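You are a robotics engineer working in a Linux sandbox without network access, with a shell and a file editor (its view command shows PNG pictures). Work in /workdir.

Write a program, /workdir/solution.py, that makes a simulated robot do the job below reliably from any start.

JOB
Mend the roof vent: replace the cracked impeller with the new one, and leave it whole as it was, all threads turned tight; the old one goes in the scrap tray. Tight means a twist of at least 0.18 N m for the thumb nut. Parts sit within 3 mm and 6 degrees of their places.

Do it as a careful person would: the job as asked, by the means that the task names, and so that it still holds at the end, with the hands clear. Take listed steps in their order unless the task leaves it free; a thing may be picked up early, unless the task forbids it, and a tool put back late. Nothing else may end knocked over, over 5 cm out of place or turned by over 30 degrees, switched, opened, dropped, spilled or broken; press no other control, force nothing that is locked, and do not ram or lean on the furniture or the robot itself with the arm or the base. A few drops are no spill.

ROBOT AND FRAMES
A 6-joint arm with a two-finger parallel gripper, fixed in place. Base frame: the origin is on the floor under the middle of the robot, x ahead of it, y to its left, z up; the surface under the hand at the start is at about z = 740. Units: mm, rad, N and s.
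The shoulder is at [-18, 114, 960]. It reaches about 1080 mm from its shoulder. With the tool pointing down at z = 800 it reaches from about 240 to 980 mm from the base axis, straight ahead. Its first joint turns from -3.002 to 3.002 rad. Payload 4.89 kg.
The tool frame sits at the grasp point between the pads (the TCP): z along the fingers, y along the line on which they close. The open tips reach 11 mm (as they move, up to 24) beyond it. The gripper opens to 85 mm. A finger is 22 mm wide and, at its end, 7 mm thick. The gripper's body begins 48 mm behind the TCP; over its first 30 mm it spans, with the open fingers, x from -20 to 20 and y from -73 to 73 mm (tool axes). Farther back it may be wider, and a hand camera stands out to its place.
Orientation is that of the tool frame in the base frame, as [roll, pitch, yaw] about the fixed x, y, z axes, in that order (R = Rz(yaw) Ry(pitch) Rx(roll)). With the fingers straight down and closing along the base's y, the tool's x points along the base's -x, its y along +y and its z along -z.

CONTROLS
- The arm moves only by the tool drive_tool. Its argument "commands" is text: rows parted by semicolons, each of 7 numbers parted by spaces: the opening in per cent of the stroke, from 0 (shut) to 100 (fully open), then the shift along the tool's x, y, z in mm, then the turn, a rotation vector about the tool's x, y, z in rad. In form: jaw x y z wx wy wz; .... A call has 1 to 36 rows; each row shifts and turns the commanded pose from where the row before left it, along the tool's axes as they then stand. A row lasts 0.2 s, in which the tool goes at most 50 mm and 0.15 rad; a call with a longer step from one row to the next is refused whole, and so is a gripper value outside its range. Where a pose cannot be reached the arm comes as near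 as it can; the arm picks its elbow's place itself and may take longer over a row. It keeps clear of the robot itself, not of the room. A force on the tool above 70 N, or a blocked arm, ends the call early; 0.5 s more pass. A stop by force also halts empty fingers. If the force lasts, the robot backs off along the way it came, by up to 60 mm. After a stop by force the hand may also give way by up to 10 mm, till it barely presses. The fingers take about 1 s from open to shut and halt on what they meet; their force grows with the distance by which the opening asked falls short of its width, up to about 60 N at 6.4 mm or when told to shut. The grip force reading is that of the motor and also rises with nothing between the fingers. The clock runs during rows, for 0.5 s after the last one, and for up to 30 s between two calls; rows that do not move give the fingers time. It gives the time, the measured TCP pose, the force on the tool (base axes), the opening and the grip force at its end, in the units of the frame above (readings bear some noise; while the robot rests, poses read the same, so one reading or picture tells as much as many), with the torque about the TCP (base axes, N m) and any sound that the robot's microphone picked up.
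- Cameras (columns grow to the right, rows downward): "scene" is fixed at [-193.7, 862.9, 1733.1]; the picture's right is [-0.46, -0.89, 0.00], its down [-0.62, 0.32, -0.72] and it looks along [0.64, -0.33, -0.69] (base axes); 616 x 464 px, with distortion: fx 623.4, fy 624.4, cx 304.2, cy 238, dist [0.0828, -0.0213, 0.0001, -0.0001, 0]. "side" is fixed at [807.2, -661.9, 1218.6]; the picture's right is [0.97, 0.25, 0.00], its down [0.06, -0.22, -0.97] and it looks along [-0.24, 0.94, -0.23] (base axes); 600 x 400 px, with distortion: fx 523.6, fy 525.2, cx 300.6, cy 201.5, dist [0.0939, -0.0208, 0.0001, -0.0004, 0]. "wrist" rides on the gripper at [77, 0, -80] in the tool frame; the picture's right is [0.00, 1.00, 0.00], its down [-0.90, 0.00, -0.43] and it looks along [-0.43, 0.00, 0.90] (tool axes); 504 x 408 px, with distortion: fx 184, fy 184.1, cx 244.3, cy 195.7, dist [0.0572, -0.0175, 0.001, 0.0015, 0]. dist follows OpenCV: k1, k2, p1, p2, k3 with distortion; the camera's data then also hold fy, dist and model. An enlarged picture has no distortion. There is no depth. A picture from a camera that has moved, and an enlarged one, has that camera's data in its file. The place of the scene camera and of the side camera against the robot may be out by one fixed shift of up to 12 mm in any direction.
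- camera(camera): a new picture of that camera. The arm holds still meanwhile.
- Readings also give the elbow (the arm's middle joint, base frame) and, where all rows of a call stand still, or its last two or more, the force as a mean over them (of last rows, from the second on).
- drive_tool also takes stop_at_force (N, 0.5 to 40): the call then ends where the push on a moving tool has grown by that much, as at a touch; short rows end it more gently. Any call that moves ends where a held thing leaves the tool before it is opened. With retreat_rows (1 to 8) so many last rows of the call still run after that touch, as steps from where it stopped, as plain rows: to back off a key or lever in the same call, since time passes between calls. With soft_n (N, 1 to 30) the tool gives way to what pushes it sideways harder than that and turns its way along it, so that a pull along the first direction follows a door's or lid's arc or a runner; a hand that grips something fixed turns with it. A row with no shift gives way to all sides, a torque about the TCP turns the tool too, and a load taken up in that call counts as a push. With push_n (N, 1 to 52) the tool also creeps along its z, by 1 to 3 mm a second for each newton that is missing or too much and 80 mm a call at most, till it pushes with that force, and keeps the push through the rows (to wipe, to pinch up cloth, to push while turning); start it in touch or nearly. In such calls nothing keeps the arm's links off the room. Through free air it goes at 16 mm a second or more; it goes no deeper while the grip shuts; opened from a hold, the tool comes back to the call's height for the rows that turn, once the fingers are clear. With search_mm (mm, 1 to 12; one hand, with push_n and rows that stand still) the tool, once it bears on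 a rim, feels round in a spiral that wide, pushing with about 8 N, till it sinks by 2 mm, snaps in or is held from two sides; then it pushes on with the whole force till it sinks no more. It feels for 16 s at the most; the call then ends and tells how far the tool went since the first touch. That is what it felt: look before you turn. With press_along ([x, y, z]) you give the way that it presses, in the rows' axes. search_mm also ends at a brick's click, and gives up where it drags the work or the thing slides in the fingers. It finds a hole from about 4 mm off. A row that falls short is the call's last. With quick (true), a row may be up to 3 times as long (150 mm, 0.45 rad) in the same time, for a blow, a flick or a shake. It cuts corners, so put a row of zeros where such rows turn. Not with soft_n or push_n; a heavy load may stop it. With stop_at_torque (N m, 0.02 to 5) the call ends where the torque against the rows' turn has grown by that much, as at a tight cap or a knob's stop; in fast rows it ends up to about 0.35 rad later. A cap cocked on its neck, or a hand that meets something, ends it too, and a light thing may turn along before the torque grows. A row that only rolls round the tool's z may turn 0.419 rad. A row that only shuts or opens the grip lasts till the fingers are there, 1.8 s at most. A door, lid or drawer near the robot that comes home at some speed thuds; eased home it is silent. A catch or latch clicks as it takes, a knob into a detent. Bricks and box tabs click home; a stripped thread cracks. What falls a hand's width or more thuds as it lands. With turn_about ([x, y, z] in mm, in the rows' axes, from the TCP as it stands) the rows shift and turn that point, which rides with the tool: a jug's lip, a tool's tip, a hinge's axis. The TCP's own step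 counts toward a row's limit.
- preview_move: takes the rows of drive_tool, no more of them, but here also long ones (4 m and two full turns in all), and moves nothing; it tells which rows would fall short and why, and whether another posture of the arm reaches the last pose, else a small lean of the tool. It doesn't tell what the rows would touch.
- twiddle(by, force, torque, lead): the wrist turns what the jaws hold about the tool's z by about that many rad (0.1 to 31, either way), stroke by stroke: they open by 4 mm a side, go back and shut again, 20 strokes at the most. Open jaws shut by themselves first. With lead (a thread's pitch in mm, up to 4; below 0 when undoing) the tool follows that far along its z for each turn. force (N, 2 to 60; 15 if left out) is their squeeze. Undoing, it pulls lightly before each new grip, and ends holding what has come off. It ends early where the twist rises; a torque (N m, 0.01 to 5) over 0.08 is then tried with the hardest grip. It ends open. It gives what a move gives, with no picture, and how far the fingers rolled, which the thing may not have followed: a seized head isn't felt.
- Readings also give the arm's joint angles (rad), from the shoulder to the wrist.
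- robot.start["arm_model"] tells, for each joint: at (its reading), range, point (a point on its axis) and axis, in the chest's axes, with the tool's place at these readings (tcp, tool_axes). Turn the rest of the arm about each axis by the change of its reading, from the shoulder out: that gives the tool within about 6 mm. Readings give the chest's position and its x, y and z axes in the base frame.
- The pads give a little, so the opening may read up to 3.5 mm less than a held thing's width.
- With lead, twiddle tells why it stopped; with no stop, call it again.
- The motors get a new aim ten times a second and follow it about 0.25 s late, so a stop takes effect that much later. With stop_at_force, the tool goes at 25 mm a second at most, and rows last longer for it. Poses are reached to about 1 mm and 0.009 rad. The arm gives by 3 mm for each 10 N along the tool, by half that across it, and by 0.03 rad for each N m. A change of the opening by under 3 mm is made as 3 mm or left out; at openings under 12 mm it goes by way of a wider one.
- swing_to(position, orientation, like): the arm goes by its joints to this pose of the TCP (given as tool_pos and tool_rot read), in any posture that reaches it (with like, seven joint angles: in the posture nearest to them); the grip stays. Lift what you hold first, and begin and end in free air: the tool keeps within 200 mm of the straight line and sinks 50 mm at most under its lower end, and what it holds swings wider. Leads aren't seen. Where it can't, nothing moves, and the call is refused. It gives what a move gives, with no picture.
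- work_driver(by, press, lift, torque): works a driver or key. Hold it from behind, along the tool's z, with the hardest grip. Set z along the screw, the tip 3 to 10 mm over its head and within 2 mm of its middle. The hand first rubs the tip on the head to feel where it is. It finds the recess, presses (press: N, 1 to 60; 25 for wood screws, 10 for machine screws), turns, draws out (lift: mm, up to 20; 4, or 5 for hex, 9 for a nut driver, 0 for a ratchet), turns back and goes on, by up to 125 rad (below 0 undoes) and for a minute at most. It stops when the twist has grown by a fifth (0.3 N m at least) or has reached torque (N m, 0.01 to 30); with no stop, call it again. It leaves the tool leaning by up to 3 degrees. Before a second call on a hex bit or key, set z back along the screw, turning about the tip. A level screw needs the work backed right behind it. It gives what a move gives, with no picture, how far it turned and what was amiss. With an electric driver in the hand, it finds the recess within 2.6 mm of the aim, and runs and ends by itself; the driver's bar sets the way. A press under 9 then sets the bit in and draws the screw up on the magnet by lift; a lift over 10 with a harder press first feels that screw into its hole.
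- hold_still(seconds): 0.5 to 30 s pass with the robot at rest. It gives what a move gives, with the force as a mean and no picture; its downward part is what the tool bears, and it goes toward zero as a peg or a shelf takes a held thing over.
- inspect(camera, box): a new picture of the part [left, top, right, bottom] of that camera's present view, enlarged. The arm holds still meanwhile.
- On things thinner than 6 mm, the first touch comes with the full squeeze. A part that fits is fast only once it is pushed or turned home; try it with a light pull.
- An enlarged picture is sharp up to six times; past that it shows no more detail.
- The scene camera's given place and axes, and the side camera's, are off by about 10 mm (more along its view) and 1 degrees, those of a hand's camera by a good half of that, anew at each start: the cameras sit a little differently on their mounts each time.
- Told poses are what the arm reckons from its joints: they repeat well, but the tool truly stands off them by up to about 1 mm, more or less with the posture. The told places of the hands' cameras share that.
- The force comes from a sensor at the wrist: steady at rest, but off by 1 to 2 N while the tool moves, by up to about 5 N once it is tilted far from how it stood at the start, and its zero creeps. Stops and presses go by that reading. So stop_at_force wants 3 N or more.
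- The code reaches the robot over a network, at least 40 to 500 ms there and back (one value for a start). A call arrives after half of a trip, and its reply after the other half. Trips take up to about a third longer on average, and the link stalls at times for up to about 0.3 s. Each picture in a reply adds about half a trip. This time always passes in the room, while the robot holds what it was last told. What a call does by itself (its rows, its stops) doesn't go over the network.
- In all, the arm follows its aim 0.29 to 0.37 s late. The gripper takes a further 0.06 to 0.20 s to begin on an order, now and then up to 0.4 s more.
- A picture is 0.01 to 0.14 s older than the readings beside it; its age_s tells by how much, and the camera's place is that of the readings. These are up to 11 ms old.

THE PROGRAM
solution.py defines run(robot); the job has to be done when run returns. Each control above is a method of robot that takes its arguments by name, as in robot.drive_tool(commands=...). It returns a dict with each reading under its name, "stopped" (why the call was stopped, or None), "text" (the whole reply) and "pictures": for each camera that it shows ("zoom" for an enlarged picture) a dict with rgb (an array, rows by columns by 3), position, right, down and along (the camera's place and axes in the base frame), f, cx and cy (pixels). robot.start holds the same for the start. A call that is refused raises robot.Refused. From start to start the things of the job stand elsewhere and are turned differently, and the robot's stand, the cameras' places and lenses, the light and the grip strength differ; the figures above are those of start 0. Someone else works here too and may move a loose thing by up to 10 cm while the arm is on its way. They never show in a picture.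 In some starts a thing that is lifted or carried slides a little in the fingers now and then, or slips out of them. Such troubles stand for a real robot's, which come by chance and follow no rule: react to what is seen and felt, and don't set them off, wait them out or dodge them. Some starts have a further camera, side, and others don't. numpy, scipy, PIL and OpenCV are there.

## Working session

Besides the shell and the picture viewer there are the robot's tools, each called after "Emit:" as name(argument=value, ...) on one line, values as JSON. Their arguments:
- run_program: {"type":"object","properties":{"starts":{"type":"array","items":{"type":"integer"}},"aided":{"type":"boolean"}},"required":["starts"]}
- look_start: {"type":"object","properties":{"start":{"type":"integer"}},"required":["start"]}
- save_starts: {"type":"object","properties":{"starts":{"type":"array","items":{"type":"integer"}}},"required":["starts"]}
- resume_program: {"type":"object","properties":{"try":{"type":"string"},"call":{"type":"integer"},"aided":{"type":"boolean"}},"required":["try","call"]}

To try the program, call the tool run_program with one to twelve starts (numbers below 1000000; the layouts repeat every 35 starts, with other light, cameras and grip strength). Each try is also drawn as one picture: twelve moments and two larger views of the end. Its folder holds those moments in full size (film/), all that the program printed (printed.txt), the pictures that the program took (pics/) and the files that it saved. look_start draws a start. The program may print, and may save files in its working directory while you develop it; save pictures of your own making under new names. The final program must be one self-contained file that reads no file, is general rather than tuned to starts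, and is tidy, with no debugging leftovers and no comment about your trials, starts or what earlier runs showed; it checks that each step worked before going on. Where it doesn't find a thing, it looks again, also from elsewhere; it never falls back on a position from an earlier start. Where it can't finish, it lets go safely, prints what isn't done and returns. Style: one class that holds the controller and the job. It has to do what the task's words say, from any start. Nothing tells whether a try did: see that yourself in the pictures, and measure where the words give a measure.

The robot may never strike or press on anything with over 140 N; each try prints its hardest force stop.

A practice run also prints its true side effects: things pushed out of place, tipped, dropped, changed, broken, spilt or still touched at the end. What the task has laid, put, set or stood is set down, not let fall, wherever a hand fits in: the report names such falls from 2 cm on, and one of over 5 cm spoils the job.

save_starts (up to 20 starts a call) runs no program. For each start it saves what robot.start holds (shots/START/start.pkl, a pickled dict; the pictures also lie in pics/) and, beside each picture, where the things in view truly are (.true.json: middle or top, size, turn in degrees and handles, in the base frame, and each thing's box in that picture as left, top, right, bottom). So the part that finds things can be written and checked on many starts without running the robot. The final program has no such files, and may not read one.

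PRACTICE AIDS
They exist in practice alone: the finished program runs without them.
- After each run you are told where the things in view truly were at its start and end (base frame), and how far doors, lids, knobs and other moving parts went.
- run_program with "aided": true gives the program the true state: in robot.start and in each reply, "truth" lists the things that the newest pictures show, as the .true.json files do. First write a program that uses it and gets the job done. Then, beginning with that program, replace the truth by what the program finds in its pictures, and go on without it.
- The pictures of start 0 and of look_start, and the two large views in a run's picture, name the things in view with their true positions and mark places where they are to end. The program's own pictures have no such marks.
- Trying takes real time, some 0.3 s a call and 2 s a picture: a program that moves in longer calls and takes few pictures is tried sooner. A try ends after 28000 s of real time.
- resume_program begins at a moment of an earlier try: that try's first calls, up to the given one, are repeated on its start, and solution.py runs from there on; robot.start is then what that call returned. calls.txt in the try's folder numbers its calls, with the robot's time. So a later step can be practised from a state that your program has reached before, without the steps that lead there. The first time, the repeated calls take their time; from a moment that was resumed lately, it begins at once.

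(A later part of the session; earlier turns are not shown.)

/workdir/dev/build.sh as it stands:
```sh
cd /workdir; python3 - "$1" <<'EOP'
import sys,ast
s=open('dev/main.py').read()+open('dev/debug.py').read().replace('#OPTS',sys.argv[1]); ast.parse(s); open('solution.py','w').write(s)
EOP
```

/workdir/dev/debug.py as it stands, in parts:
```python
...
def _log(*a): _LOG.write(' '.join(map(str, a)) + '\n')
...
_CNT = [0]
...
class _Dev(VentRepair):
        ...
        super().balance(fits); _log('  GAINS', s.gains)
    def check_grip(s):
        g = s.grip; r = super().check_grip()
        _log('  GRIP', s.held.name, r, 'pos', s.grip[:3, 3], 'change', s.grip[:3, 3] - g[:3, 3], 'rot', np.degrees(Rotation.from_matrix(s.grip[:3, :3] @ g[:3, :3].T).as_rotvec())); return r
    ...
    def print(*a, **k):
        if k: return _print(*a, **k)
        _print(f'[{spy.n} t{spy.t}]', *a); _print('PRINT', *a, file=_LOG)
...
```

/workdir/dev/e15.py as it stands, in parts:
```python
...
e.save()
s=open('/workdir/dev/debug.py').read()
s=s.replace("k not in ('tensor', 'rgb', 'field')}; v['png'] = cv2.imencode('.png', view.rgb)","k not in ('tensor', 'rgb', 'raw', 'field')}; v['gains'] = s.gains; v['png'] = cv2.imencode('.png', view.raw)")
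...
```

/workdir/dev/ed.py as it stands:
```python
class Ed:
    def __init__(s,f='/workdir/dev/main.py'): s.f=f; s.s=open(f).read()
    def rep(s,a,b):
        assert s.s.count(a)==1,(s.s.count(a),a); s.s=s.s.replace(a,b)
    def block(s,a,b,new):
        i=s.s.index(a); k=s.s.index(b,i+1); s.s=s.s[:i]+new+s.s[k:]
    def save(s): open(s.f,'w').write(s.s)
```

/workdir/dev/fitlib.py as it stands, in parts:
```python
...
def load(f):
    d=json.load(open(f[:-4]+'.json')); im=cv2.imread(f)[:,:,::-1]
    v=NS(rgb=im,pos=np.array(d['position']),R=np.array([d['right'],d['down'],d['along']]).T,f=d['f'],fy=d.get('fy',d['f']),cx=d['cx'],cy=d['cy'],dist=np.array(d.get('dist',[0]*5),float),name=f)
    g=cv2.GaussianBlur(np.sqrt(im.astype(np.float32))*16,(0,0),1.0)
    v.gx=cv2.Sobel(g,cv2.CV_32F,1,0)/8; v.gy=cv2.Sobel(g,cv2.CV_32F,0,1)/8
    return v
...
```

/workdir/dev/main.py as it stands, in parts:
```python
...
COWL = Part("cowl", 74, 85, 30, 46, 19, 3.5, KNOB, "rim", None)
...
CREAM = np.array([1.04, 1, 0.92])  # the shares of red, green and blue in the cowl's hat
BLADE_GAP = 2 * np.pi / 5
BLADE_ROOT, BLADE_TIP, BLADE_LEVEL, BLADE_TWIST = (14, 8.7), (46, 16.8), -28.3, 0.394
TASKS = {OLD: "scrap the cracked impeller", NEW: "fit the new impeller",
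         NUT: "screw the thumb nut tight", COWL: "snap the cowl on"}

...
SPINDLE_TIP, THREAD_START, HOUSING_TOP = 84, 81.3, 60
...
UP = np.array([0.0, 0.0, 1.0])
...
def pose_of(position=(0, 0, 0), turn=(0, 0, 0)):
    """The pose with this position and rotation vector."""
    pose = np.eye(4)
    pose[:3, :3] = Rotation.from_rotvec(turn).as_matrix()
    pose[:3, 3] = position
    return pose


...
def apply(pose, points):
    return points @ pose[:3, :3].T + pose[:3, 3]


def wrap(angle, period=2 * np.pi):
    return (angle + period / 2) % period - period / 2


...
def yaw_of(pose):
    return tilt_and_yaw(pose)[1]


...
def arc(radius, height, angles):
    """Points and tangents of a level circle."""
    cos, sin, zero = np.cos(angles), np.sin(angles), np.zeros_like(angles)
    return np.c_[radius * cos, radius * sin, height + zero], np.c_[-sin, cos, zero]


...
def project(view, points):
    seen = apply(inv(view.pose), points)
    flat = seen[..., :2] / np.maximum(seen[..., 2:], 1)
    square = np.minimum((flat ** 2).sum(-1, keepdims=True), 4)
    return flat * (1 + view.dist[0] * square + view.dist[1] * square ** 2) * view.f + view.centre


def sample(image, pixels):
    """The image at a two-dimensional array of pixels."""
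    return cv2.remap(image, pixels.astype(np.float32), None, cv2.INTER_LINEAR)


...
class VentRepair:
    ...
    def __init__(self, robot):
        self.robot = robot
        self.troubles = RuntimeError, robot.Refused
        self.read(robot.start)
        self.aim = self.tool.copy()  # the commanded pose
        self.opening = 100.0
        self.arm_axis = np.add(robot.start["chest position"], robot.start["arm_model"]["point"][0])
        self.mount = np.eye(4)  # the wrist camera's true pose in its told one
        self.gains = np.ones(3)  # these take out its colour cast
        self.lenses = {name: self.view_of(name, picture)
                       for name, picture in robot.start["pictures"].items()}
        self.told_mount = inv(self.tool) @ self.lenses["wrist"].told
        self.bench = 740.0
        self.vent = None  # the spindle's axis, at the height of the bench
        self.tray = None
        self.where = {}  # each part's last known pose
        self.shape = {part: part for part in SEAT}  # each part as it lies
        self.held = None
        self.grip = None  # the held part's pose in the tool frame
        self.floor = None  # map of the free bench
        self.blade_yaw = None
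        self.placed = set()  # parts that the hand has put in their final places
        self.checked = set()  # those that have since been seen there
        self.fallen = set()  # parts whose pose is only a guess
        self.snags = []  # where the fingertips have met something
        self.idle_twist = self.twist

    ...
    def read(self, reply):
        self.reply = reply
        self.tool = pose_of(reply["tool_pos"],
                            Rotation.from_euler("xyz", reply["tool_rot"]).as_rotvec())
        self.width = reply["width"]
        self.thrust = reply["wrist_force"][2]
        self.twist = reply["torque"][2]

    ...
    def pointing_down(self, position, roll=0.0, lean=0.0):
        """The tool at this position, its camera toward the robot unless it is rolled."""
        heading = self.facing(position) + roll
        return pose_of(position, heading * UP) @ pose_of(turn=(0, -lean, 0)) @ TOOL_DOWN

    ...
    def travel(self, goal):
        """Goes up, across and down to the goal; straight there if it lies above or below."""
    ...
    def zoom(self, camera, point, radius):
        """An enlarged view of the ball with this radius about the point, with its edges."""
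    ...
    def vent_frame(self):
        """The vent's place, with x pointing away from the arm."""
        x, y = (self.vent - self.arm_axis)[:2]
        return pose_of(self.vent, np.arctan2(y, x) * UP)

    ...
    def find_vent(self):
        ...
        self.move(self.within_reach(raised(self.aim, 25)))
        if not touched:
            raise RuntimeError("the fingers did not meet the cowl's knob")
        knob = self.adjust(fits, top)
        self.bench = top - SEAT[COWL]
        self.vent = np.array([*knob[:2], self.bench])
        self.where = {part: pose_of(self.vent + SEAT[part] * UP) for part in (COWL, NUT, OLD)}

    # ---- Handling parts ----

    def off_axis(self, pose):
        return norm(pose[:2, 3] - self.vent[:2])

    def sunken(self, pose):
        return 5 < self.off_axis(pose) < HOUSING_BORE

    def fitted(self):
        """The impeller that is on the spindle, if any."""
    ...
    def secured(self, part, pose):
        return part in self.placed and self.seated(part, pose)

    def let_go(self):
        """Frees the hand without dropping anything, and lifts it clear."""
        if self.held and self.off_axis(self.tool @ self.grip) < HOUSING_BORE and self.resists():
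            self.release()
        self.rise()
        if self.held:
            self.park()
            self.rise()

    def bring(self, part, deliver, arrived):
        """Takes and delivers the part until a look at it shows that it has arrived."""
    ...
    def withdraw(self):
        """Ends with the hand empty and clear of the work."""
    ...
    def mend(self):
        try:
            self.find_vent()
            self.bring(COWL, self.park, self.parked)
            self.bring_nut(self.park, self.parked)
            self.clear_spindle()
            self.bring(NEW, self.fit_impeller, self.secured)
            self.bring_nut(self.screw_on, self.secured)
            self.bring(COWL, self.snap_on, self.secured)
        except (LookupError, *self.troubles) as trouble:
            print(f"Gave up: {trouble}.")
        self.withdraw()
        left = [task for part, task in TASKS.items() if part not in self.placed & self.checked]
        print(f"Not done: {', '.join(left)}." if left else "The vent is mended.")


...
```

View /workdir/runs/052_start1017/film.png

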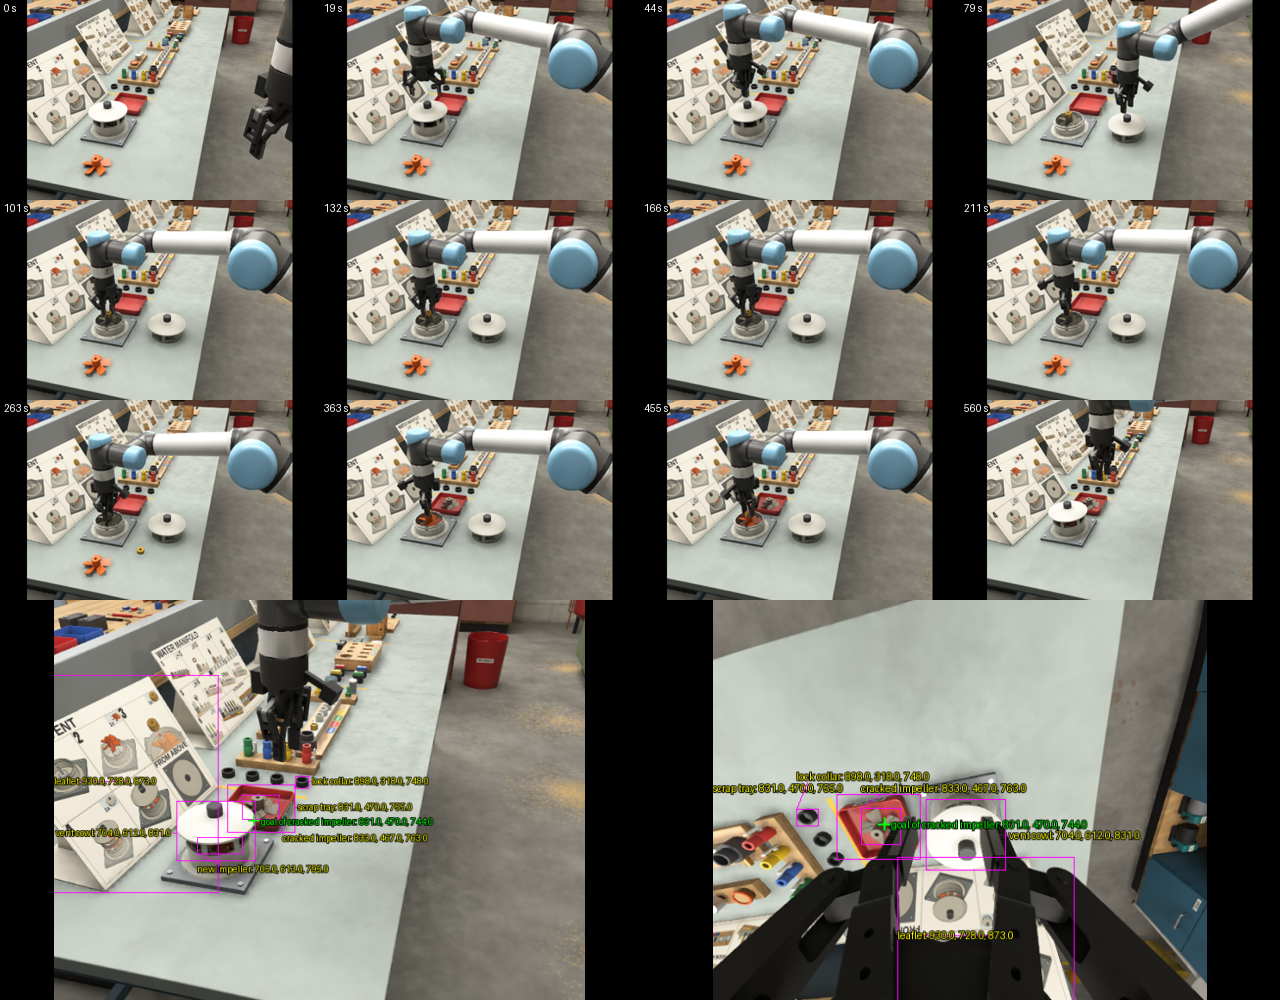

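Emit:
run_program(starts=[1024,1025,1026,1027,1028,1029,1030,1031,1032,1033,1034,1035], aided=false)

```text
start 1024: the program ran to its end; ended at 559 s after 296 calls; force stops 0; side effects: none; picture: runs/053_start1024/film.png
truly, at the start (base frame, mm): new impeller middle [538.0, 691.0, 759.0], turned 29.0 degrees; vent cowl middle [703.0, 612.0, 831.0], turned -45.0 degrees; cracked impeller middle [704.0, 611.0, 795.0], turned -45.0 degrees; scrap top [831.0, 471.0, 744.0], turned -45.0 degrees
truly, at the end (base frame, mm): new impeller middle [704.0, 612.0, 795.0], turned 27.0 degrees; vent cowl middle [703.0, 612.0, 831.0], turned -45.0 degrees; cracked impeller middle [832.0, 467.0, 763.0], turned -57.0 degrees; scrap top [831.0, 471.0, 744.0], turned -45.0 degrees; scrap tray middle [831.0, 471.0, 755.0], turned -45.0 degrees; lock collar middle [898.0, 319.0, 748.0], turned -45.0 degrees
The vent is mended.

start 1025: the program ran to its end; ended at 640 s after 307 calls; force stops 0; side effects: none; picture: runs/053_start1025/film.png
truly, at the start (base frame, mm): new impeller middle [362.0, 549.0, 759.0], turned 41.0 degrees; vent cowl middle [598.0, 647.0, 831.0], turned -45.0 degrees; cracked impeller middle [598.0, 646.0, 795.0], turned -45.0 degrees; scrap top [725.0, 506.0, 744.0], turned -45.0 degrees
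truly, at the end (base frame, mm): new impeller middle [599.0, 647.0, 795.0], turned 27.0 degrees; vent cowl middle [598.0, 647.0, 831.0], turned -53.0 degrees; cracked impeller middle [727.0, 502.0, 763.0], turned -58.0 degrees; scrap top [725.0, 506.0, 744.0], turned -45.0 degrees; scrap tray middle [725.0, 506.0, 755.0], turned -45.0 degrees; lock collar middle [792.0, 354.0, 748.0], turned -45.0 degrees; leaflet middle [739.0, 866.0, 873.0], turned -40.0 degrees
Setback: the cowl slipped out of the fingers
Taking the cowl again
The vent is mended.

start 1026: the program ran to its end; ended at 508 s after 288 calls; force stops 0; side effects: none; picture: runs/053_start1026/film.png
truly, at the start (base frame, mm): new impeller middle [452.0, 632.0, 759.0], turned -104.0 degrees; vent cowl middle [598.0, 506.0, 831.0], turned -45.0 degrees; cracked impeller middle [598.0, 505.0, 795.0], turned -45.0 degrees; scrap top [725.0, 364.0, 744.0], turned -45.0 degrees
truly, at the end (base frame, mm): new impeller middle [597.0, 505.0, 795.0], turned -121.0 degrees; vent cowl middle [598.0, 506.0, 831.0], turned -45.0 degrees; cracked impeller middle [726.0, 361.0, 763.0], turned -57.0 degrees; scrap top [725.0, 364.0, 744.0], turned -45.0 degrees; scrap tray middle [725.0, 364.0, 755.0], turned -45.0 degrees
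The vent is mended.

start 1027: the program ran to its end; ended at 541 s after 296 calls; force stops 0; side effects: none; picture: runs/053_start1027/film.png
truly, at the start (base frame, mm): new impeller middle [500.0, 657.0, 759.0], turned 37.0 degrees; vent cowl middle [668.0, 576.0, 831.0], turned -45.0 degrees; cracked impeller middle [669.0, 575.0, 795.0], turned -45.0 degrees; scrap top [795.0, 435.0, 744.0], turned -45.0 degrees
truly, at the end (base frame, mm): new impeller middle [670.0, 577.0, 795.0], turned 27.0 degrees; vent cowl middle [668.0, 576.0, 831.0], turned -45.0 degrees; cracked impeller middle [797.0, 431.0, 763.0], turned -57.0 degrees; scrap top [795.0, 435.0, 744.0], turned -45.0 degrees; scrap tray middle [795.0, 435.0, 755.0], turned -45.0 degrees; leaflet middle [792.0, 760.0, 873.0], turned -43.0 degrees
The vent is mended.

start 1028: the program ran to its end; ended at 558 s after 287 calls; force stops 0; side effects: none; picture: runs/053_start1028/film.png
truly, at the start (base frame, mm): new impeller middle [406.0, 784.0, 759.0], turned 25.0 degrees; vent cowl middle [527.0, 647.0, 831.0], turned -45.0 degrees; cracked impeller middle [528.0, 646.0, 795.0], turned -45.0 degrees; scrap top [654.0, 506.0, 744.0], turned -45.0 degrees
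truly, at the end (base frame, mm): new impeller middle [528.0, 648.0, 795.0], turned 27.0 degrees; vent cowl middle [527.0, 647.0, 831.0], turned -45.0 degrees; cracked impeller middle [655.0, 502.0, 763.0], turned -59.0 degrees; scrap top [654.0, 506.0, 744.0], turned -45.0 degrees; scrap tray middle [654.0, 506.0, 755.0], turned -45.0 degrees; lock collar middle [721.0, 354.0, 748.0], turned -45.0 degrees; lock collar middle [768.0, 400.0, 748.0], turned -45.0 degrees
The vent is mended.

start 1029: the program ran to its end; ended at 606 s after 293 calls; force stops 0; side effects: none; picture: runs/053_start1029/film.png
truly, at the start (base frame, mm): new impeller middle [543.0, 783.0, 759.0], turned -122.0 degrees; vent cowl middle [633.0, 612.0, 831.0], turned -45.0 degrees; cracked impeller middle [634.0, 611.0, 795.0], turned -45.0 degrees; scrap top [760.0, 470.0, 744.0], turned -45.0 degrees
truly, at the end (base frame, mm): new impeller middle [632.0, 610.0, 795.0], turned -117.0 degrees; vent cowl middle [633.0, 612.0, 831.0], turned -45.0 degrees; cracked impeller middle [762.0, 467.0, 763.0], turned -53.0 degrees; scrap top [760.0, 470.0, 744.0], turned -45.0 degrees; scrap tray middle [760.0, 470.0, 755.0], turned -45.0 degrees; lock collar middle [827.0, 318.0, 748.0], turned -45.0 degrees
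The vent is mended.

start 1030: the program ran to its end; ended at 537 s after 285 calls; force stops 0; side effects: none; picture: runs/053_start1030/film.png
truly, at the start (base frame, mm): new impeller middle [462.0, 672.0, 759.0], turned 97.0 degrees; vent cowl middle [668.0, 647.0, 831.0], turned -45.0 degrees; cracked impeller middle [669.0, 646.0, 795.0], turned -45.0 degrees; scrap top [795.0, 506.0, 744.0], turned -45.0 degrees
truly, at the end (base frame, mm): new impeller middle [668.0, 649.0, 795.0], turned 99.0 degrees; vent cowl middle [668.0, 647.0, 831.0], turned -45.0 degrees; cracked impeller middle [798.0, 502.0, 763.0], turned -57.0 degrees; scrap top [795.0, 506.0, 744.0], turned -45.0 degrees; scrap tray middle [795.0, 506.0, 755.0], turned -45.0 degrees; lock collar middle [863.0, 354.0, 748.0], turned -45.0 degrees
The vent is mended.

start 1031: the program ran to its end; ended at 532 s after 293 calls; force stops 0; side effects: none; picture: runs/053_start1031/film.png
truly, at the start (base frame, mm): new impeller middle [386.0, 663.0, 759.0], turned 98.0 degrees; vent cowl middle [598.0, 647.0, 831.0], turned -45.0 degrees; cracked impeller middle [598.0, 646.0, 795.0], turned -45.0 degrees; scrap top [725.0, 506.0, 744.0], turned -45.0 degrees
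truly, at the end (base frame, mm): new impeller middle [597.0, 649.0, 795.0], turned 99.0 degrees; vent cowl middle [598.0, 647.0, 831.0], turned -45.0 degrees; cracked impeller middle [726.0, 502.0, 763.0], turned -58.0 degrees; scrap top [725.0, 506.0, 744.0], turned -45.0 degrees; scrap tray middle [725.0, 506.0, 755.0], turned -45.0 degrees; lock collar middle [792.0, 354.0, 748.0], turned -45.0 degrees
The vent is mended.

start 1032: the program ran to its end; ended at 639 s after 285 calls; force stops 0; side effects: none; picture: runs/053_start1032/film.png
truly, at the start (base frame, mm): new impeller middle [286.0, 524.0, 759.0], turned 40.0 degrees; vent cowl middle [527.0, 577.0, 831.0], turned -45.0 degrees; cracked impeller middle [528.0, 576.0, 795.0], turned -45.0 degrees; scrap top [654.0, 435.0, 744.0], turned -45.0 degrees; red valve middle [781.0, 229.0, 779.0], turned -45.0 degrees; lock collar middle [721.0, 283.0, 748.0], turned -45.0 degrees; yellow valve middle [819.0, 268.0, 779.0], turned -45.0 degrees; lock collar middle [768.0, 330.0, 748.0], turned -45.0 degrees
truly, at the end (base frame, mm): new impeller middle [528.0, 577.0, 795.0], turned 27.0 degrees; vent cowl middle [527.0, 577.0, 831.0], turned -45.0 degrees; cracked impeller middle [656.0, 432.0, 763.0], turned -60.0 degrees; scrap top [654.0, 435.0, 744.0], turned -45.0 degrees; scrap tray middle [654.0, 435.0, 755.0], turned -45.0 degrees; lock collar middle [721.0, 283.0, 748.0], turned -45.0 degrees; leaflet middle [694.0, 759.0, 873.0], turned -52.0 degrees
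The vent is mended.

start 1033: the program ran to its end; ended at 623 s after 335 calls; force stops 0; side effects: none; picture: runs/053_start1033/film.png
truly, at the start (base frame, mm): new impeller middle [503.0, 812.0, 759.0], turned 122.0 degrees; vent cowl middle [598.0, 647.0, 831.0], turned -45.0 degrees; cracked impeller middle [598.0, 646.0, 795.0], turned -45.0 degrees; scrap top [725.0, 506.0, 744.0], turned -45.0 degrees
truly, at the end (base frame, mm): new impeller middle [598.0, 648.0, 795.0], turned 99.0 degrees; vent cowl middle [598.0, 647.0, 831.0], turned -42.0 degrees; cracked impeller middle [731.0, 502.0, 763.0], turned -58.0 degrees; scrap top [725.0, 506.0, 744.0], turned -45.0 degrees; scrap tray middle [725.0, 506.0, 755.0], turned -45.0 degrees; lock collar middle [792.0, 354.0, 748.0], turned -45.0 degrees
Setback: the new impeller slipped out of the fingers
Taking the new impeller again
Setback: the thumb nut slipped out of the fingers
Taking the thumb nut again
Setback: the thumb nut slipped out of the fingers
Taking the thumb nut again
Setback: the fingers met something on their way to the thumb nut
Taking the thumb nut again
The vent is mended.

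start 1034: the program ran to its end; ended at 565 s after 295 calls; force stops 0; side effects: none; picture: runs/053_start1034/film.png
truly, at the start (base frame, mm): new impeller middle [431.0, 769.0, 759.0], turned -136.0 degrees; vent cowl middle [527.0, 576.0, 831.0], turned -45.0 degrees; cracked impeller middle [528.0, 575.0, 795.0], turned -45.0 degrees; scrap top [654.0, 435.0, 744.0], turned -45.0 degrees; lock collar middle [721.0, 283.0, 748.0], turned -45.0 degrees; red valve middle [781.0, 229.0, 779.0], turned -45.0 degrees
truly, at the end (base frame, mm): new impeller middle [526.0, 575.0, 795.0], turned -117.0 degrees; vent cowl middle [527.0, 576.0, 831.0], turned -45.0 degrees; cracked impeller middle [656.0, 432.0, 763.0], turned -60.0 degrees; scrap top [654.0, 435.0, 744.0], turned -45.0 degrees; scrap tray middle [654.0, 435.0, 755.0], turned -45.0 degrees; leaflet middle [756.0, 678.0, 873.0], turned -52.0 degrees; lock collar middle [721.0, 283.0, 748.0], turned -45.0 degrees
The vent is mended.

start 1035: the program ran to its end; ended at 571 s after 304 calls; force stops 0; side effects: none; picture: runs/053_start1035/film.png
truly, at the start (base frame, mm): new impeller middle [436.0, 768.0, 759.0], turned -18.0 degrees; vent cowl middle [598.0, 647.0, 831.0], turned -45.0 degrees; cracked impeller middle [598.0, 646.0, 795.0], turned -45.0 degrees; scrap top [725.0, 506.0, 744.0], turned -45.0 degrees; red valve middle [851.0, 300.0, 779.0], turned -45.0 degrees; lock collar middle [792.0, 354.0, 748.0], turned -45.0 degrees
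truly, at the end (base frame, mm): new impeller middle [598.0, 646.0, 795.0], turned -45.0 degrees; vent cowl middle [598.0, 647.0, 831.0], turned -46.0 degrees; cracked impeller middle [727.0, 502.0, 763.0], turned -58.0 degrees; scrap top [725.0, 506.0, 744.0], turned -45.0 degrees; scrap tray middle [725.0, 506.0, 755.0], turned -45.0 degrees; lock collar middle [792.0, 354.0, 748.0], turned -45.0 degrees
Setback: the cowl slipped out of the fingers
Taking the cowl again
The vent is mended.
```

Emit:
run_program(starts=[1036,1037,1038,1039,1040,1041,1042,1043,1044,1045,1046,1047], aided=false)

```text
start 1036: the program ran to its end; ended at 554 s after 293 calls; force stops 0; side effects: none; picture: runs/054_start1036/film.png
truly, at the start (base frame, mm): new impeller middle [544.0, 712.0, 759.0], turned -81.0 degrees; vent cowl middle [633.0, 541.0, 831.0], turned -45.0 degrees; cracked impeller middle [634.0, 540.0, 795.0], turned -45.0 degrees; scrap top [760.0, 400.0, 744.0], turned -45.0 degrees
truly, at the end (base frame, mm): new impeller middle [632.0, 539.0, 795.0], turned -117.0 degrees; vent cowl middle [633.0, 541.0, 831.0], turned -45.0 degrees; cracked impeller middle [761.0, 395.0, 763.0], turned -57.0 degrees; scrap top [760.0, 400.0, 744.0], turned -45.0 degrees; scrap tray middle [760.0, 400.0, 755.0], turned -45.0 degrees
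The vent is mended.

start 1037: the program ran to its end; ended at 586 s after 309 calls; force stops 0; side effects: none; picture: runs/054_start1037/film.png
truly, at the start (base frame, mm): new impeller middle [385.0, 648.0, 759.0], turned 76.0 degrees; vent cowl middle [598.0, 576.0, 831.0], turned -45.0 degrees; cracked impeller middle [598.0, 575.0, 795.0], turned -45.0 degrees; scrap top [725.0, 435.0, 744.0], turned -45.0 degrees
truly, at the end (base frame, mm): new impeller middle [599.0, 577.0, 795.0], turned 26.0 degrees; vent cowl middle [598.0, 576.0, 831.0], turned -42.0 degrees; cracked impeller middle [726.0, 432.0, 763.0], turned -58.0 degrees; scrap top [725.0, 435.0, 744.0], turned -45.0 degrees; scrap tray middle [725.0, 435.0, 755.0], turned -45.0 degrees; lock collar middle [792.0, 283.0, 748.0], turned -45.0 degrees
Setback: the cowl slipped out of the fingers
Taking the cowl again
The vent is mended.

start 1038: the program ran to its end; ended at 500 s after 287 calls; force stops 0; side effects: none; picture: runs/054_start1038/film.png
truly, at the start (base frame, mm): new impeller middle [432.0, 525.0, 759.0], turned 85.0 degrees; vent cowl middle [598.0, 647.0, 831.0], turned -45.0 degrees; cracked impeller middle [598.0, 646.0, 795.0], turned -45.0 degrees; scrap top [725.0, 506.0, 744.0], turned -45.0 degrees; lock collar middle [792.0, 354.0, 748.0], turned -45.0 degrees; red valve middle [851.0, 300.0, 779.0], turned -45.0 degrees; scrap tray middle [725.0, 506.0, 755.0], turned -45.0 degrees; lock collar middle [839.0, 400.0, 748.0], turned -45.0 degrees; yellow valve middle [890.0, 338.0, 779.0], turned -45.0 degrees
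truly, at the end (base frame, mm): new impeller middle [597.0, 649.0, 795.0], turned 99.0 degrees; vent cowl middle [598.0, 647.0, 831.0], turned -45.0 degrees; cracked impeller middle [727.0, 501.0, 763.0], turned -58.0 degrees; scrap top [725.0, 506.0, 744.0], turned -45.0 degrees; scrap tray middle [725.0, 506.0, 755.0], turned -45.0 degrees; lock collar middle [792.0, 354.0, 748.0], turned -45.0 degrees; leaflet middle [813.0, 790.0, 873.0], turned -39.0 degrees
The vent is mended.

start 1039: the program ran to its end; ended at 573 s after 288 calls; force stops 0; side effects: none; picture: runs/054_start1039/film.png
truly, at the start (base frame, mm): new impeller middle [571.0, 699.0, 759.0], turned 153.0 degrees; vent cowl middle [704.0, 541.0, 831.0], turned -45.0 degrees; cracked impeller middle [705.0, 540.0, 795.0], turned -45.0 degrees; scrap top [831.0, 400.0, 744.0], turned -45.0 degrees
truly, at the end (base frame, mm): new impeller middle [702.0, 542.0, 795.0], turned 170.0 degrees; vent cowl middle [704.0, 541.0, 831.0], turned -48.0 degrees; cracked impeller middle [833.0, 396.0, 763.0], turned -57.0 degrees; scrap top [831.0, 400.0, 744.0], turned -45.0 degrees; scrap tray middle [831.0, 400.0, 755.0], turned -45.0 degrees
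The vent is mended.

start 1040: the program ran to its end; ended at 536 s after 298 calls; force stops 0; side effects: none; picture: runs/054_start1040/film.png
truly, at the start (base frame, mm): new impeller middle [469.0, 824.0, 759.0], turned -63.0 degrees; vent cowl middle [598.0, 647.0, 831.0], turned -45.0 degrees; cracked impeller middle [598.0, 646.0, 795.0], turned -45.0 degrees; scrap top [725.0, 506.0, 744.0], turned -45.0 degrees
truly, at the end (base frame, mm): new impeller middle [599.0, 646.0, 795.0], turned -45.0 degrees; vent cowl middle [598.0, 647.0, 831.0], turned -45.0 degrees; cracked impeller middle [727.0, 502.0, 763.0], turned -58.0 degrees; scrap top [725.0, 506.0, 744.0], turned -45.0 degrees; scrap tray middle [725.0, 506.0, 755.0], turned -45.0 degrees; lock collar middle [792.0, 354.0, 748.0], turned -45.0 degrees; leaflet middle [791.0, 819.0, 873.0], turned -29.0 degrees
Setback: the thumb nut slipped out of the fingers
Taking the thumb nut again
The vent is mended.

start 1041: the program ran to its end; ended at 562 s after 295 calls; force stops 0; side effects: none; picture: runs/054_start1041/film.png
truly, at the start (base frame, mm): new impeller middle [526.0, 637.0, 759.0], turned 75.0 degrees; vent cowl middle [668.0, 506.0, 831.0], turned -45.0 degrees; cracked impeller middle [669.0, 505.0, 795.0], turned -45.0 degrees; scrap top [795.0, 364.0, 744.0], turned -45.0 degrees
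truly, at the end (base frame, mm): new impeller middle [670.0, 507.0, 795.0], turned 33.0 degrees; vent cowl middle [668.0, 506.0, 831.0], turned -76.0 degrees; cracked impeller middle [797.0, 361.0, 763.0], turned -59.0 degrees; scrap top [795.0, 364.0, 744.0], turned -45.0 degrees; scrap tray middle [795.0, 364.0, 755.0], turned -45.0 degrees; leaflet middle [813.0, 720.0, 873.0], turned -30.0 degrees
Setback: the cowl slipped out of the fingers
Taking the cowl again
The vent is mended.

start 1042: the program ran to its end; ended at 533 s after 287 calls; force stops 0; side effects: none; picture: runs/054_start1042/film.png
truly, at the start (base frame, mm): new impeller middle [521.0, 760.0, 759.0], turned 81.0 degrees; vent cowl middle [668.0, 647.0, 831.0], turned -45.0 degrees; cracked impeller middle [669.0, 646.0, 795.0], turned -45.0 degrees; scrap top [795.0, 506.0, 744.0], turned -45.0 degrees
truly, at the end (base frame, mm): new impeller middle [668.0, 649.0, 795.0], turned 99.0 degrees; vent cowl middle [668.0, 647.0, 831.0], turned -45.0 degrees; cracked impeller middle [798.0, 502.0, 763.0], turned -57.0 degrees; scrap top [795.0, 506.0, 744.0], turned -45.0 degrees; scrap tray middle [795.0, 506.0, 755.0], turned -45.0 degrees; leaflet middle [853.0, 808.0, 873.0], turned -37.0 degrees; lock collar middle [863.0, 354.0, 748.0], turned -45.0 degrees
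The vent is mended.

start 1043: the program ran to its end; ended at 526 s after 302 calls; force stops 0; side effects: none; picture: runs/054_start1043/film.png
truly, at the start (base frame, mm): new impeller middle [604.0, 624.0, 759.0], turned -9.0 degrees; vent cowl middle [704.0, 541.0, 831.0], turned -45.0 degrees; cracked impeller middle [705.0, 540.0, 795.0], turned -45.0 degrees; scrap top [831.0, 400.0, 744.0], turned -45.0 degrees
truly, at the end (base frame, mm): new impeller middle [705.0, 540.0, 795.0], turned -45.0 degrees; vent cowl middle [704.0, 541.0, 831.0], turned -45.0 degrees; cracked impeller middle [833.0, 397.0, 763.0], turned -57.0 degrees; scrap top [831.0, 400.0, 744.0], turned -45.0 degrees; scrap tray middle [831.0, 400.0, 755.0], turned -45.0 degrees; leaflet middle [897.0, 716.0, 873.0], turned -46.0 degrees
The vent is mended.

start 1044: the program ran to its end; ended at 509 s after 284 calls; force stops 0; side effects: none; picture: runs/054_start1044/film.png
truly, at the start (base frame, mm): new impeller middle [376.0, 518.0, 759.0], turned -133.0 degrees; vent cowl middle [562.0, 541.0, 831.0], turned -45.0 degrees; cracked impeller middle [563.0, 540.0, 795.0], turned -45.0 degrees; scrap top [689.0, 400.0, 744.0], turned -45.0 degrees
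truly, at the end (base frame, mm): new impeller middle [562.0, 540.0, 795.0], turned -117.0 degrees; vent cowl middle [562.0, 541.0, 831.0], turned -46.0 degrees; cracked impeller middle [692.0, 395.0, 763.0], turned -59.0 degrees; scrap top [689.0, 400.0, 744.0], turned -45.0 degrees; scrap tray middle [689.0, 400.0, 755.0], turned -45.0 degrees; lock collar middle [757.0, 247.0, 748.0], turned -45.0 degrees
Setback: the cowl slipped out of the fingers
The vent is mended.

start 1045: the program ran to its end; ended at 634 s after 295 calls; force stops 0; side effects: none; picture: runs/054_start1045/film.png
truly, at the start (base frame, mm): new impeller middle [418.0, 589.0, 759.0], turned 79.0 degrees; vent cowl middle [633.0, 541.0, 831.0], turned -45.0 degrees; cracked impeller middle [634.0, 540.0, 795.0], turned -45.0 degrees; scrap top [760.0, 400.0, 744.0], turned -45.0 degrees
truly, at the end (base frame, mm): new impeller middle [633.0, 542.0, 795.0], turned 102.0 degrees; vent cowl middle [633.0, 541.0, 831.0], turned -67.0 degrees; cracked impeller middle [763.0, 396.0, 763.0], turned -58.0 degrees; scrap top [760.0, 400.0, 744.0], turned -45.0 degrees; scrap tray middle [760.0, 400.0, 755.0], turned -45.0 degrees; leaflet middle [856.0, 652.0, 873.0], turned -32.0 degrees
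Setback: the cowl slipped out of the fingers
Taking the cowl again
The vent is mended.

start 1046: the program ran to its end; ended at 555 s after 291 calls; force stops 0; side effects: none; picture: runs/054_start1046/film.png
truly, at the start (base frame, mm): new impeller middle [410.0, 533.0, 759.0], turned -128.0 degrees; vent cowl middle [562.0, 612.0, 831.0], turned -45.0 degrees; cracked impeller middle [563.0, 611.0, 795.0], turned -45.0 degrees; scrap top [689.0, 470.0, 744.0], turned -45.0 degrees; red valve middle [816.0, 264.0, 779.0], turned -45.0 degrees
truly, at the end (base frame, mm): new impeller middle [561.0, 611.0, 795.0], turned -117.0 degrees; vent cowl middle [562.0, 612.0, 831.0], turned -45.0 degrees; cracked impeller middle [690.0, 466.0, 763.0], turned -59.0 degrees; scrap top [689.0, 470.0, 744.0], turned -45.0 degrees; scrap tray middle [689.0, 470.0, 755.0], turned -45.0 degrees; lock collar middle [757.0, 318.0, 748.0], turned -45.0 degrees
The vent is mended.

start 1047: the program ran to its end; ended at 509 s after 287 calls; force stops 0; side effects: none; picture: runs/054_start1047/film.png
truly, at the start (base frame, mm): new impeller middle [467.0, 646.0, 759.0], turned 117.0 degrees; vent cowl middle [668.0, 576.0, 831.0], turned -45.0 degrees; cracked impeller middle [669.0, 575.0, 795.0], turned -45.0 degrees; scrap top [795.0, 435.0, 744.0], turned -45.0 degrees
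truly, at the end (base frame, mm): new impeller middle [668.0, 578.0, 795.0], turned 100.0 degrees; vent cowl middle [668.0, 576.0, 831.0], turned -45.0 degrees; cracked impeller middle [797.0, 431.0, 763.0], turned -57.0 degrees; scrap top [795.0, 435.0, 744.0], turned -45.0 degrees; scrap tray middle [795.0, 435.0, 755.0], turned -45.0 degrees; lock collar middle [863.0, 283.0, 748.0], turned -45.0 degrees
The vent is mended.
```

```bash
cd /workdir && python - <<'E'
import glob,pickle,cv2,numpy as np
ims=[cv2.imread(f'runs/054_start{n}/pics/002_zoom.png') for n in (1041,1045,1036)]
up=[]
for f in sorted(glob.glob('runs/049_start241/m*.pkl')):
    d=pickle.load(open(f,'rb'))
    if d['part']=='cowl' and d['pose'] is not None and d['state']['vent'] is not None and abs(d['pose'][2,2])<0.95: up.append(cv2.imdecode(np.frombuffer(d['view']['png'],np.uint8),1)[:,:,::-1])
print(len(up))
ims+= (up+ims)[:3]
ims=[cv2.resize(i,(480,380)) for i in ims]
cv2.imwrite('/tmp/m.png',np.vstack([np.hstack(ims[:3]),np.hstack(ims[3:])]))
E
```

```text
4
```

View /tmp/m.png

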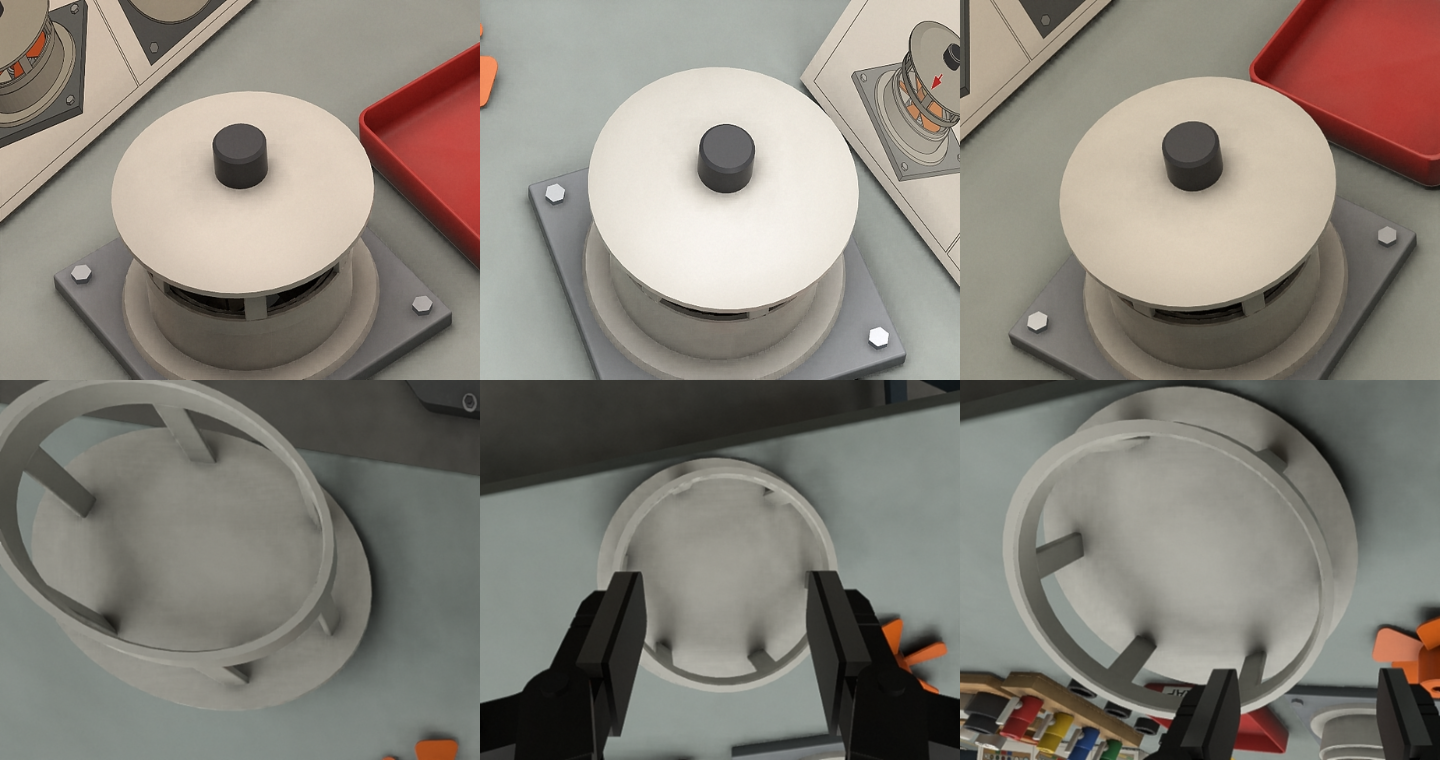

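```bash
cd /workdir && cat > dev/e16.py <<'E'
import sys; sys.path.insert(0,'/workdir/dev')
from ed import Ed
e=Ed()
e.rep('''BLADE_GAP = 2 * np.pi / 5
''','''POST_GAP, BLADE_GAP = 2 * np.pi / 6, 2 * np.pi / 5
''')
e.rep('''COWL: "snap the cowl on"}''','''COWL: "snap the cowl on as it was"}''')
e.rep('''        self.blade_yaw = None
''','''        self.post_yaw = None  # how the cowl's posts stood at first
        self.blade_yaw = None  # and the cracked impeller's blades
''')
e.rep('''    # ---- Handling parts ----
''','''    def sight_posts(self):
        """The yaw of the seated cowl's posts. Seen from low down, they are paler than the gaps."""
        station = apply(self.vent_frame(), np.array([-150, 0, 170]))
        self.travel(self.pointing_down(station, lean=0.5))
        view = self.zoom("wrist", self.vent + HOUSING_TOP * UP, COWL.radius)
        yaws = yaw_of(self.vent_frame()) + np.pi + POST_GAP * np.arange(-60, 60) / 60
        wall = self.vent + [arc(60, HOUSING_TOP + height, yaws)[0] for height in range(4, 14)]
        blue = sample(view.rgb, project(view, wall))[..., 2].reshape(-1, 60).mean(0)
        contrast = sum(np.roll(blue, shift) * np.sign(5 - abs(shift)) for shift in range(-10, 11))
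        return yaws[contrast.argmax()]

    # ---- Handling parts ----
''')
e.rep('''    def let_go(self):
''','''    def restored(self, part, pose):
        """Whether the cowl is secured with its posts where they were. Notes how it is turned."""
        if not self.secured(part, pose):
            return False
        yaw = wrap(self.sight_posts() - self.post_yaw, POST_GAP)
        self.where[part] = pose @ pose_of(turn=(yaw - yaw_of(pose)) * UP)
        return abs(yaw) < 0.06

    def let_go(self):
''')
e.rep('''            self.find_vent()
            self.bring(COWL''','''            self.find_vent()
            self.post_yaw = self.sight_posts()
            self.bring(COWL''')
e.rep("self.bring(COWL, self.snap_on, self.secured)","self.bring(COWL, self.snap_on, self.restored)")
e.save()
s=open('/workdir/dev/debug.py').read()
s=s.replace("    def check_grip(s):\n","""    def zoom(s, *a):
        s.last_view = super().zoom(*a); return s.last_view
    def sight_posts(s):
        y = super().sight_posts(); _CNT[0] += 1; view = s.last_view
        v = {k: x for k, x in vars(view).items() if k not in ('tensor', 'rgb', 'raw', 'field')}; v['gains'] = s.gains; v['png'] = cv2.imencode('.png', view.raw)[1].tobytes()
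        tr = s.robot.truth.get('vent cowl'); _pk.dump(dict(view=v, vent=s.vent, yaw=y, frame=s.vent_frame(), truth=tr), open(f'q{_CNT[0]:03d}.pkl', 'wb'))
        _log('  POSTS', np.degrees(wrap(y, POST_GAP)).round(1), 'off', s.post_yaw and np.degrees(wrap(y - s.post_yaw, POST_GAP)).round(1), tr and tr['yaw']); return y
    def check_grip(s):
""",1)
s+='''
def posts(j, spy):
    j.find_vent(); j.post_yaw = j.sight_posts()
    for n in range(MAXDROP):
        j.bring(COWL, j.park, j.parked)
        j.where[COWL] = j.where[COWL] @ pose_of(turn=spy.rng.uniform(-0.5, 0.5) * UP)
        j.bring(COWL, j.snap_on, j.restored)
    j.withdraw()
def twisted(j, spy):
    snap = j.snap_on; once = [1]
    def bad():
        if once: once.pop(); j.grip = j.grip @ pose_of(turn=spy.rng.uniform(-0.5, 0.5) * UP)
        snap()
    j.snap_on = bad; bad.__name__ = 'snap_on'; j.mend()
'''
open('/workdir/dev/debug.py','w').write(s)
E
python dev/e16.py && awk 'length>100' dev/main.py; sh dev/build.sh "EXP='twisted'"
```

```text
(no output)
```

Emit:
run_program(starts=[1001,258,259,262], aided=true)

```text
start 1001: the program ran to its end; ended at 611 s after 327 calls; force stops 0; side effects: none; picture: runs/055_start1001/film.png
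truly, at the start (base frame, mm): new impeller middle [544.0, 712.0, 759.0], turned -81.0 degrees; vent cowl middle [633.0, 541.0, 831.0], turned -45.0 degrees; cracked impeller middle [634.0, 540.0, 795.0], turned -45.0 degrees; scrap top [760.0, 400.0, 744.0], turned -45.0 degrees
truly, at the end (base frame, mm): new impeller middle [632.0, 540.0, 795.0], turned -118.0 degrees; vent cowl middle [633.0, 541.0, 831.0], turned -45.0 degrees; cracked impeller middle [762.0, 396.0, 763.0], turned -57.0 degrees; scrap top [760.0, 400.0, 744.0], turned -45.0 degrees; scrap tray middle [760.0, 400.0, 755.0], turned -45.0 degrees; lock collar middle [827.0, 248.0, 748.0], turned -45.0 degrees
[298 t561.8] Taking the cowl again
[327 t610.6] The vent is mended.

start 258: the program ran to its end; ended at 560 s after 299 calls; force stops 0; side effects: none; picture: runs/055_start258/film.png
truly, at the start (base frame, mm): new impeller middle [406.0, 784.0, 759.0], turned 25.0 degrees; vent cowl middle [527.0, 647.0, 831.0], turned -45.0 degrees; cracked impeller middle [528.0, 646.0, 795.0], turned -45.0 degrees; scrap top [654.0, 506.0, 744.0], turned -45.0 degrees
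truly, at the end (base frame, mm): new impeller middle [528.0, 648.0, 795.0], turned 27.0 degrees; vent cowl middle [527.0, 647.0, 831.0], turned -45.0 degrees; cracked impeller middle [656.0, 501.0, 763.0], turned -59.0 degrees; scrap top [654.0, 506.0, 744.0], turned -45.0 degrees; scrap tray middle [654.0, 506.0, 755.0], turned -45.0 degrees; lock collar middle [721.0, 354.0, 748.0], turned -45.0 degrees; lock collar middle [768.0, 400.0, 748.0], turned -45.0 degrees
[299 t559.5] The vent is mended.

start 259: the program ran to its end; ended at 689 s after 342 calls; force stops 0; side effects: none; picture: runs/055_start259/film.png
truly, at the start (base frame, mm): new impeller middle [543.0, 784.0, 759.0], turned -122.0 degrees; vent cowl middle [633.0, 612.0, 831.0], turned -45.0 degrees; cracked impeller middle [634.0, 611.0, 795.0], turned -45.0 degrees; scrap top [760.0, 471.0, 744.0], turned -45.0 degrees
truly, at the end (base frame, mm): new impeller middle [632.0, 611.0, 795.0], turned -117.0 degrees; vent cowl middle [633.0, 612.0, 831.0], turned -45.0 degrees; cracked impeller middle [763.0, 470.0, 763.0], turned -53.0 degrees; scrap top [760.0, 471.0, 744.0], turned -45.0 degrees; scrap tray middle [760.0, 471.0, 755.0], turned -45.0 degrees; lock collar middle [827.0, 319.0, 748.0], turned -45.0 degrees
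[127 t250.2] Setback: the thumb nut slipped out of the fingers
[201 t390.5] Setback: the thumb nut slipped out of the fingers
[209 t407.9] Taking the thumb nut again
[311 t631.9] Taking the cowl again
[342 t688.7] The vent is mended.

start 262: the program ran to its end; ended at 482 s after 252 calls; force stops 0; side effects: none; picture: runs/055_start262/film.png
truly, at the start (base frame, mm): new impeller middle [286.0, 524.0, 759.0], turned 40.0 degrees; vent cowl middle [527.0, 577.0, 831.0], turned -45.0 degrees; cracked impeller middle [528.0, 576.0, 795.0], turned -45.0 degrees; scrap top [654.0, 435.0, 744.0], turned -45.0 degrees
truly, at the end (base frame, mm): 
[124 t227.7] Setback: the thumb nut slipped out of the fingers
[208 t388.0] Setback: the thumb nut slipped out of the fingers
[224 t425.3] Taking the thumb nut again
[226 t430.7] Setback: the fingers met something on their way to the thumb nut
[229 t438.9] Setback: the arm was stopped: stopped in row 16: the arm was blocked (forearm on something outside); the commanded pose is now the measured one
[232 t444.6] Setback: the arm was stopped: stopped in row 4: the arm was blocked (forearm on something outside); the commanded pose is now the measured one
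[235 t449.3] Setback: the arm was stopped: stopped in row 4: the arm was blocked (forearm on something outside); the commanded pose is now the measured one
[238 t455.1] Setback: the arm was stopped: stopped in row 4: the arm was blocked (forearm on something outside); the commanded pose is now the measured one
[241 t460.6] Setback: the arm was stopped: stopped in row 4: the arm was blocked (forearm on something outside); the commanded pose is now the measured one
[244 t466.1] Setback: the arm was stopped: stopped in row 4: the arm was blocked (forearm on something outside); the commanded pose is now the measured one
[247 t471.7] Setback: the arm was stopped: stopped in row 4: the arm was blocked (forearm on something outside); the commanded pose is now the measured one
[250 t477.2] Setback: the arm was stopped: stopped in row 4: the arm was blocked (forearm on something outside); the commanded pose is now the measured one
[250 t477.2] Gave up: the thumb nut did not get to its place.
[252 t482.4] Not done: screw the thumb nut tight, snap the cowl on as it was.
```

```bash
cd /workdir && cp dev/main_v10.py solution.py; grep POSTS runs/055_*/log.txt; cat > dev/pq.py <<'E'
import sys; sys.path.insert(0,'/workdir/dev')
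from off import *
ims=[]
for f in sorted(glob.glob(f'runs/{sys.argv[1]}/q*.pkl'))[:12]:
    d=pickle.load(open(f,'rb')); v=SimpleNamespace(**d['view']); v.raw=cv2.imdecode(np.frombuffer(v.png,np.uint8),1); v.rgb=np.minimum(v.raw*v.gains,255).astype(np.uint8)
    yaws=yaw_of(d['frame'])+np.pi+POST_GAP*np.arange(-60,60)/60
    wall=d['vent']+[arc(60,HOUSING_TOP+h,yaws)[0] for h in range(4,14)]
    im=v.rgb[:,:,::-1].copy()
    for p in project(v,wall)[[0,-1],::3].reshape(-1,2): cv2.circle(im,tuple(np.round(p).astype(int)),1,(0,255,0),-1)
    for k in (0,1):
        p=project(v,d['vent']+arc(60,HOUSING_TOP-3,np.array([d['yaw']+k*POST_GAP]))[0])[0]; cv2.circle(im,tuple(np.round(p).astype(int)),4,(255,0,255),-1)
    blue=sample(v.rgb,project(v,wall))[...,2].reshape(-1,60).mean(0)
    c=sum(np.roll(blue,s)*np.sign(5-abs(s)) for s in range(-10,11))
    cv2.polylines(im,[np.c_[np.arange(60)*8,400-blue].astype(np.int32)],False,(255,255,0),2)
    cv2.putText(im,f[5:],(4,14),0,0.5,(0,0,255),1); ims.append(cv2.resize(im,(378,306)))
while len(ims)%4: ims.append(ims[0]*0)
cv2.imwrite('/tmp/m.png',np.vstack([np.hstack(ims[i:i+4]) for i in range(0,len(ims),4)]))
E
python dev/pq.py '055_*'
```

```text
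runs/055_start1001/log.txt:  POSTS 15.3 off None -45.0
runs/055_start1001/log.txt:  POSTS 8.3 off -7.0 -52.0
runs/055_start1001/log.txt:  POSTS 15.3 off 0.0 -45.0
runs/055_start258/log.txt:  POSTS 15.2 off None -45.0
runs/055_start258/log.txt:  POSTS 15.2 off 0.0 -45.0
runs/055_start259/log.txt:  POSTS 13.9 off None -45.0
runs/055_start259/log.txt:  POSTS 19.9 off 6.0 -39.0
runs/055_start259/log.txt:  POSTS 13.9 off 0.0 -45.0
runs/055_start262/log.txt:  POSTS 15.0 off None -45.0
```

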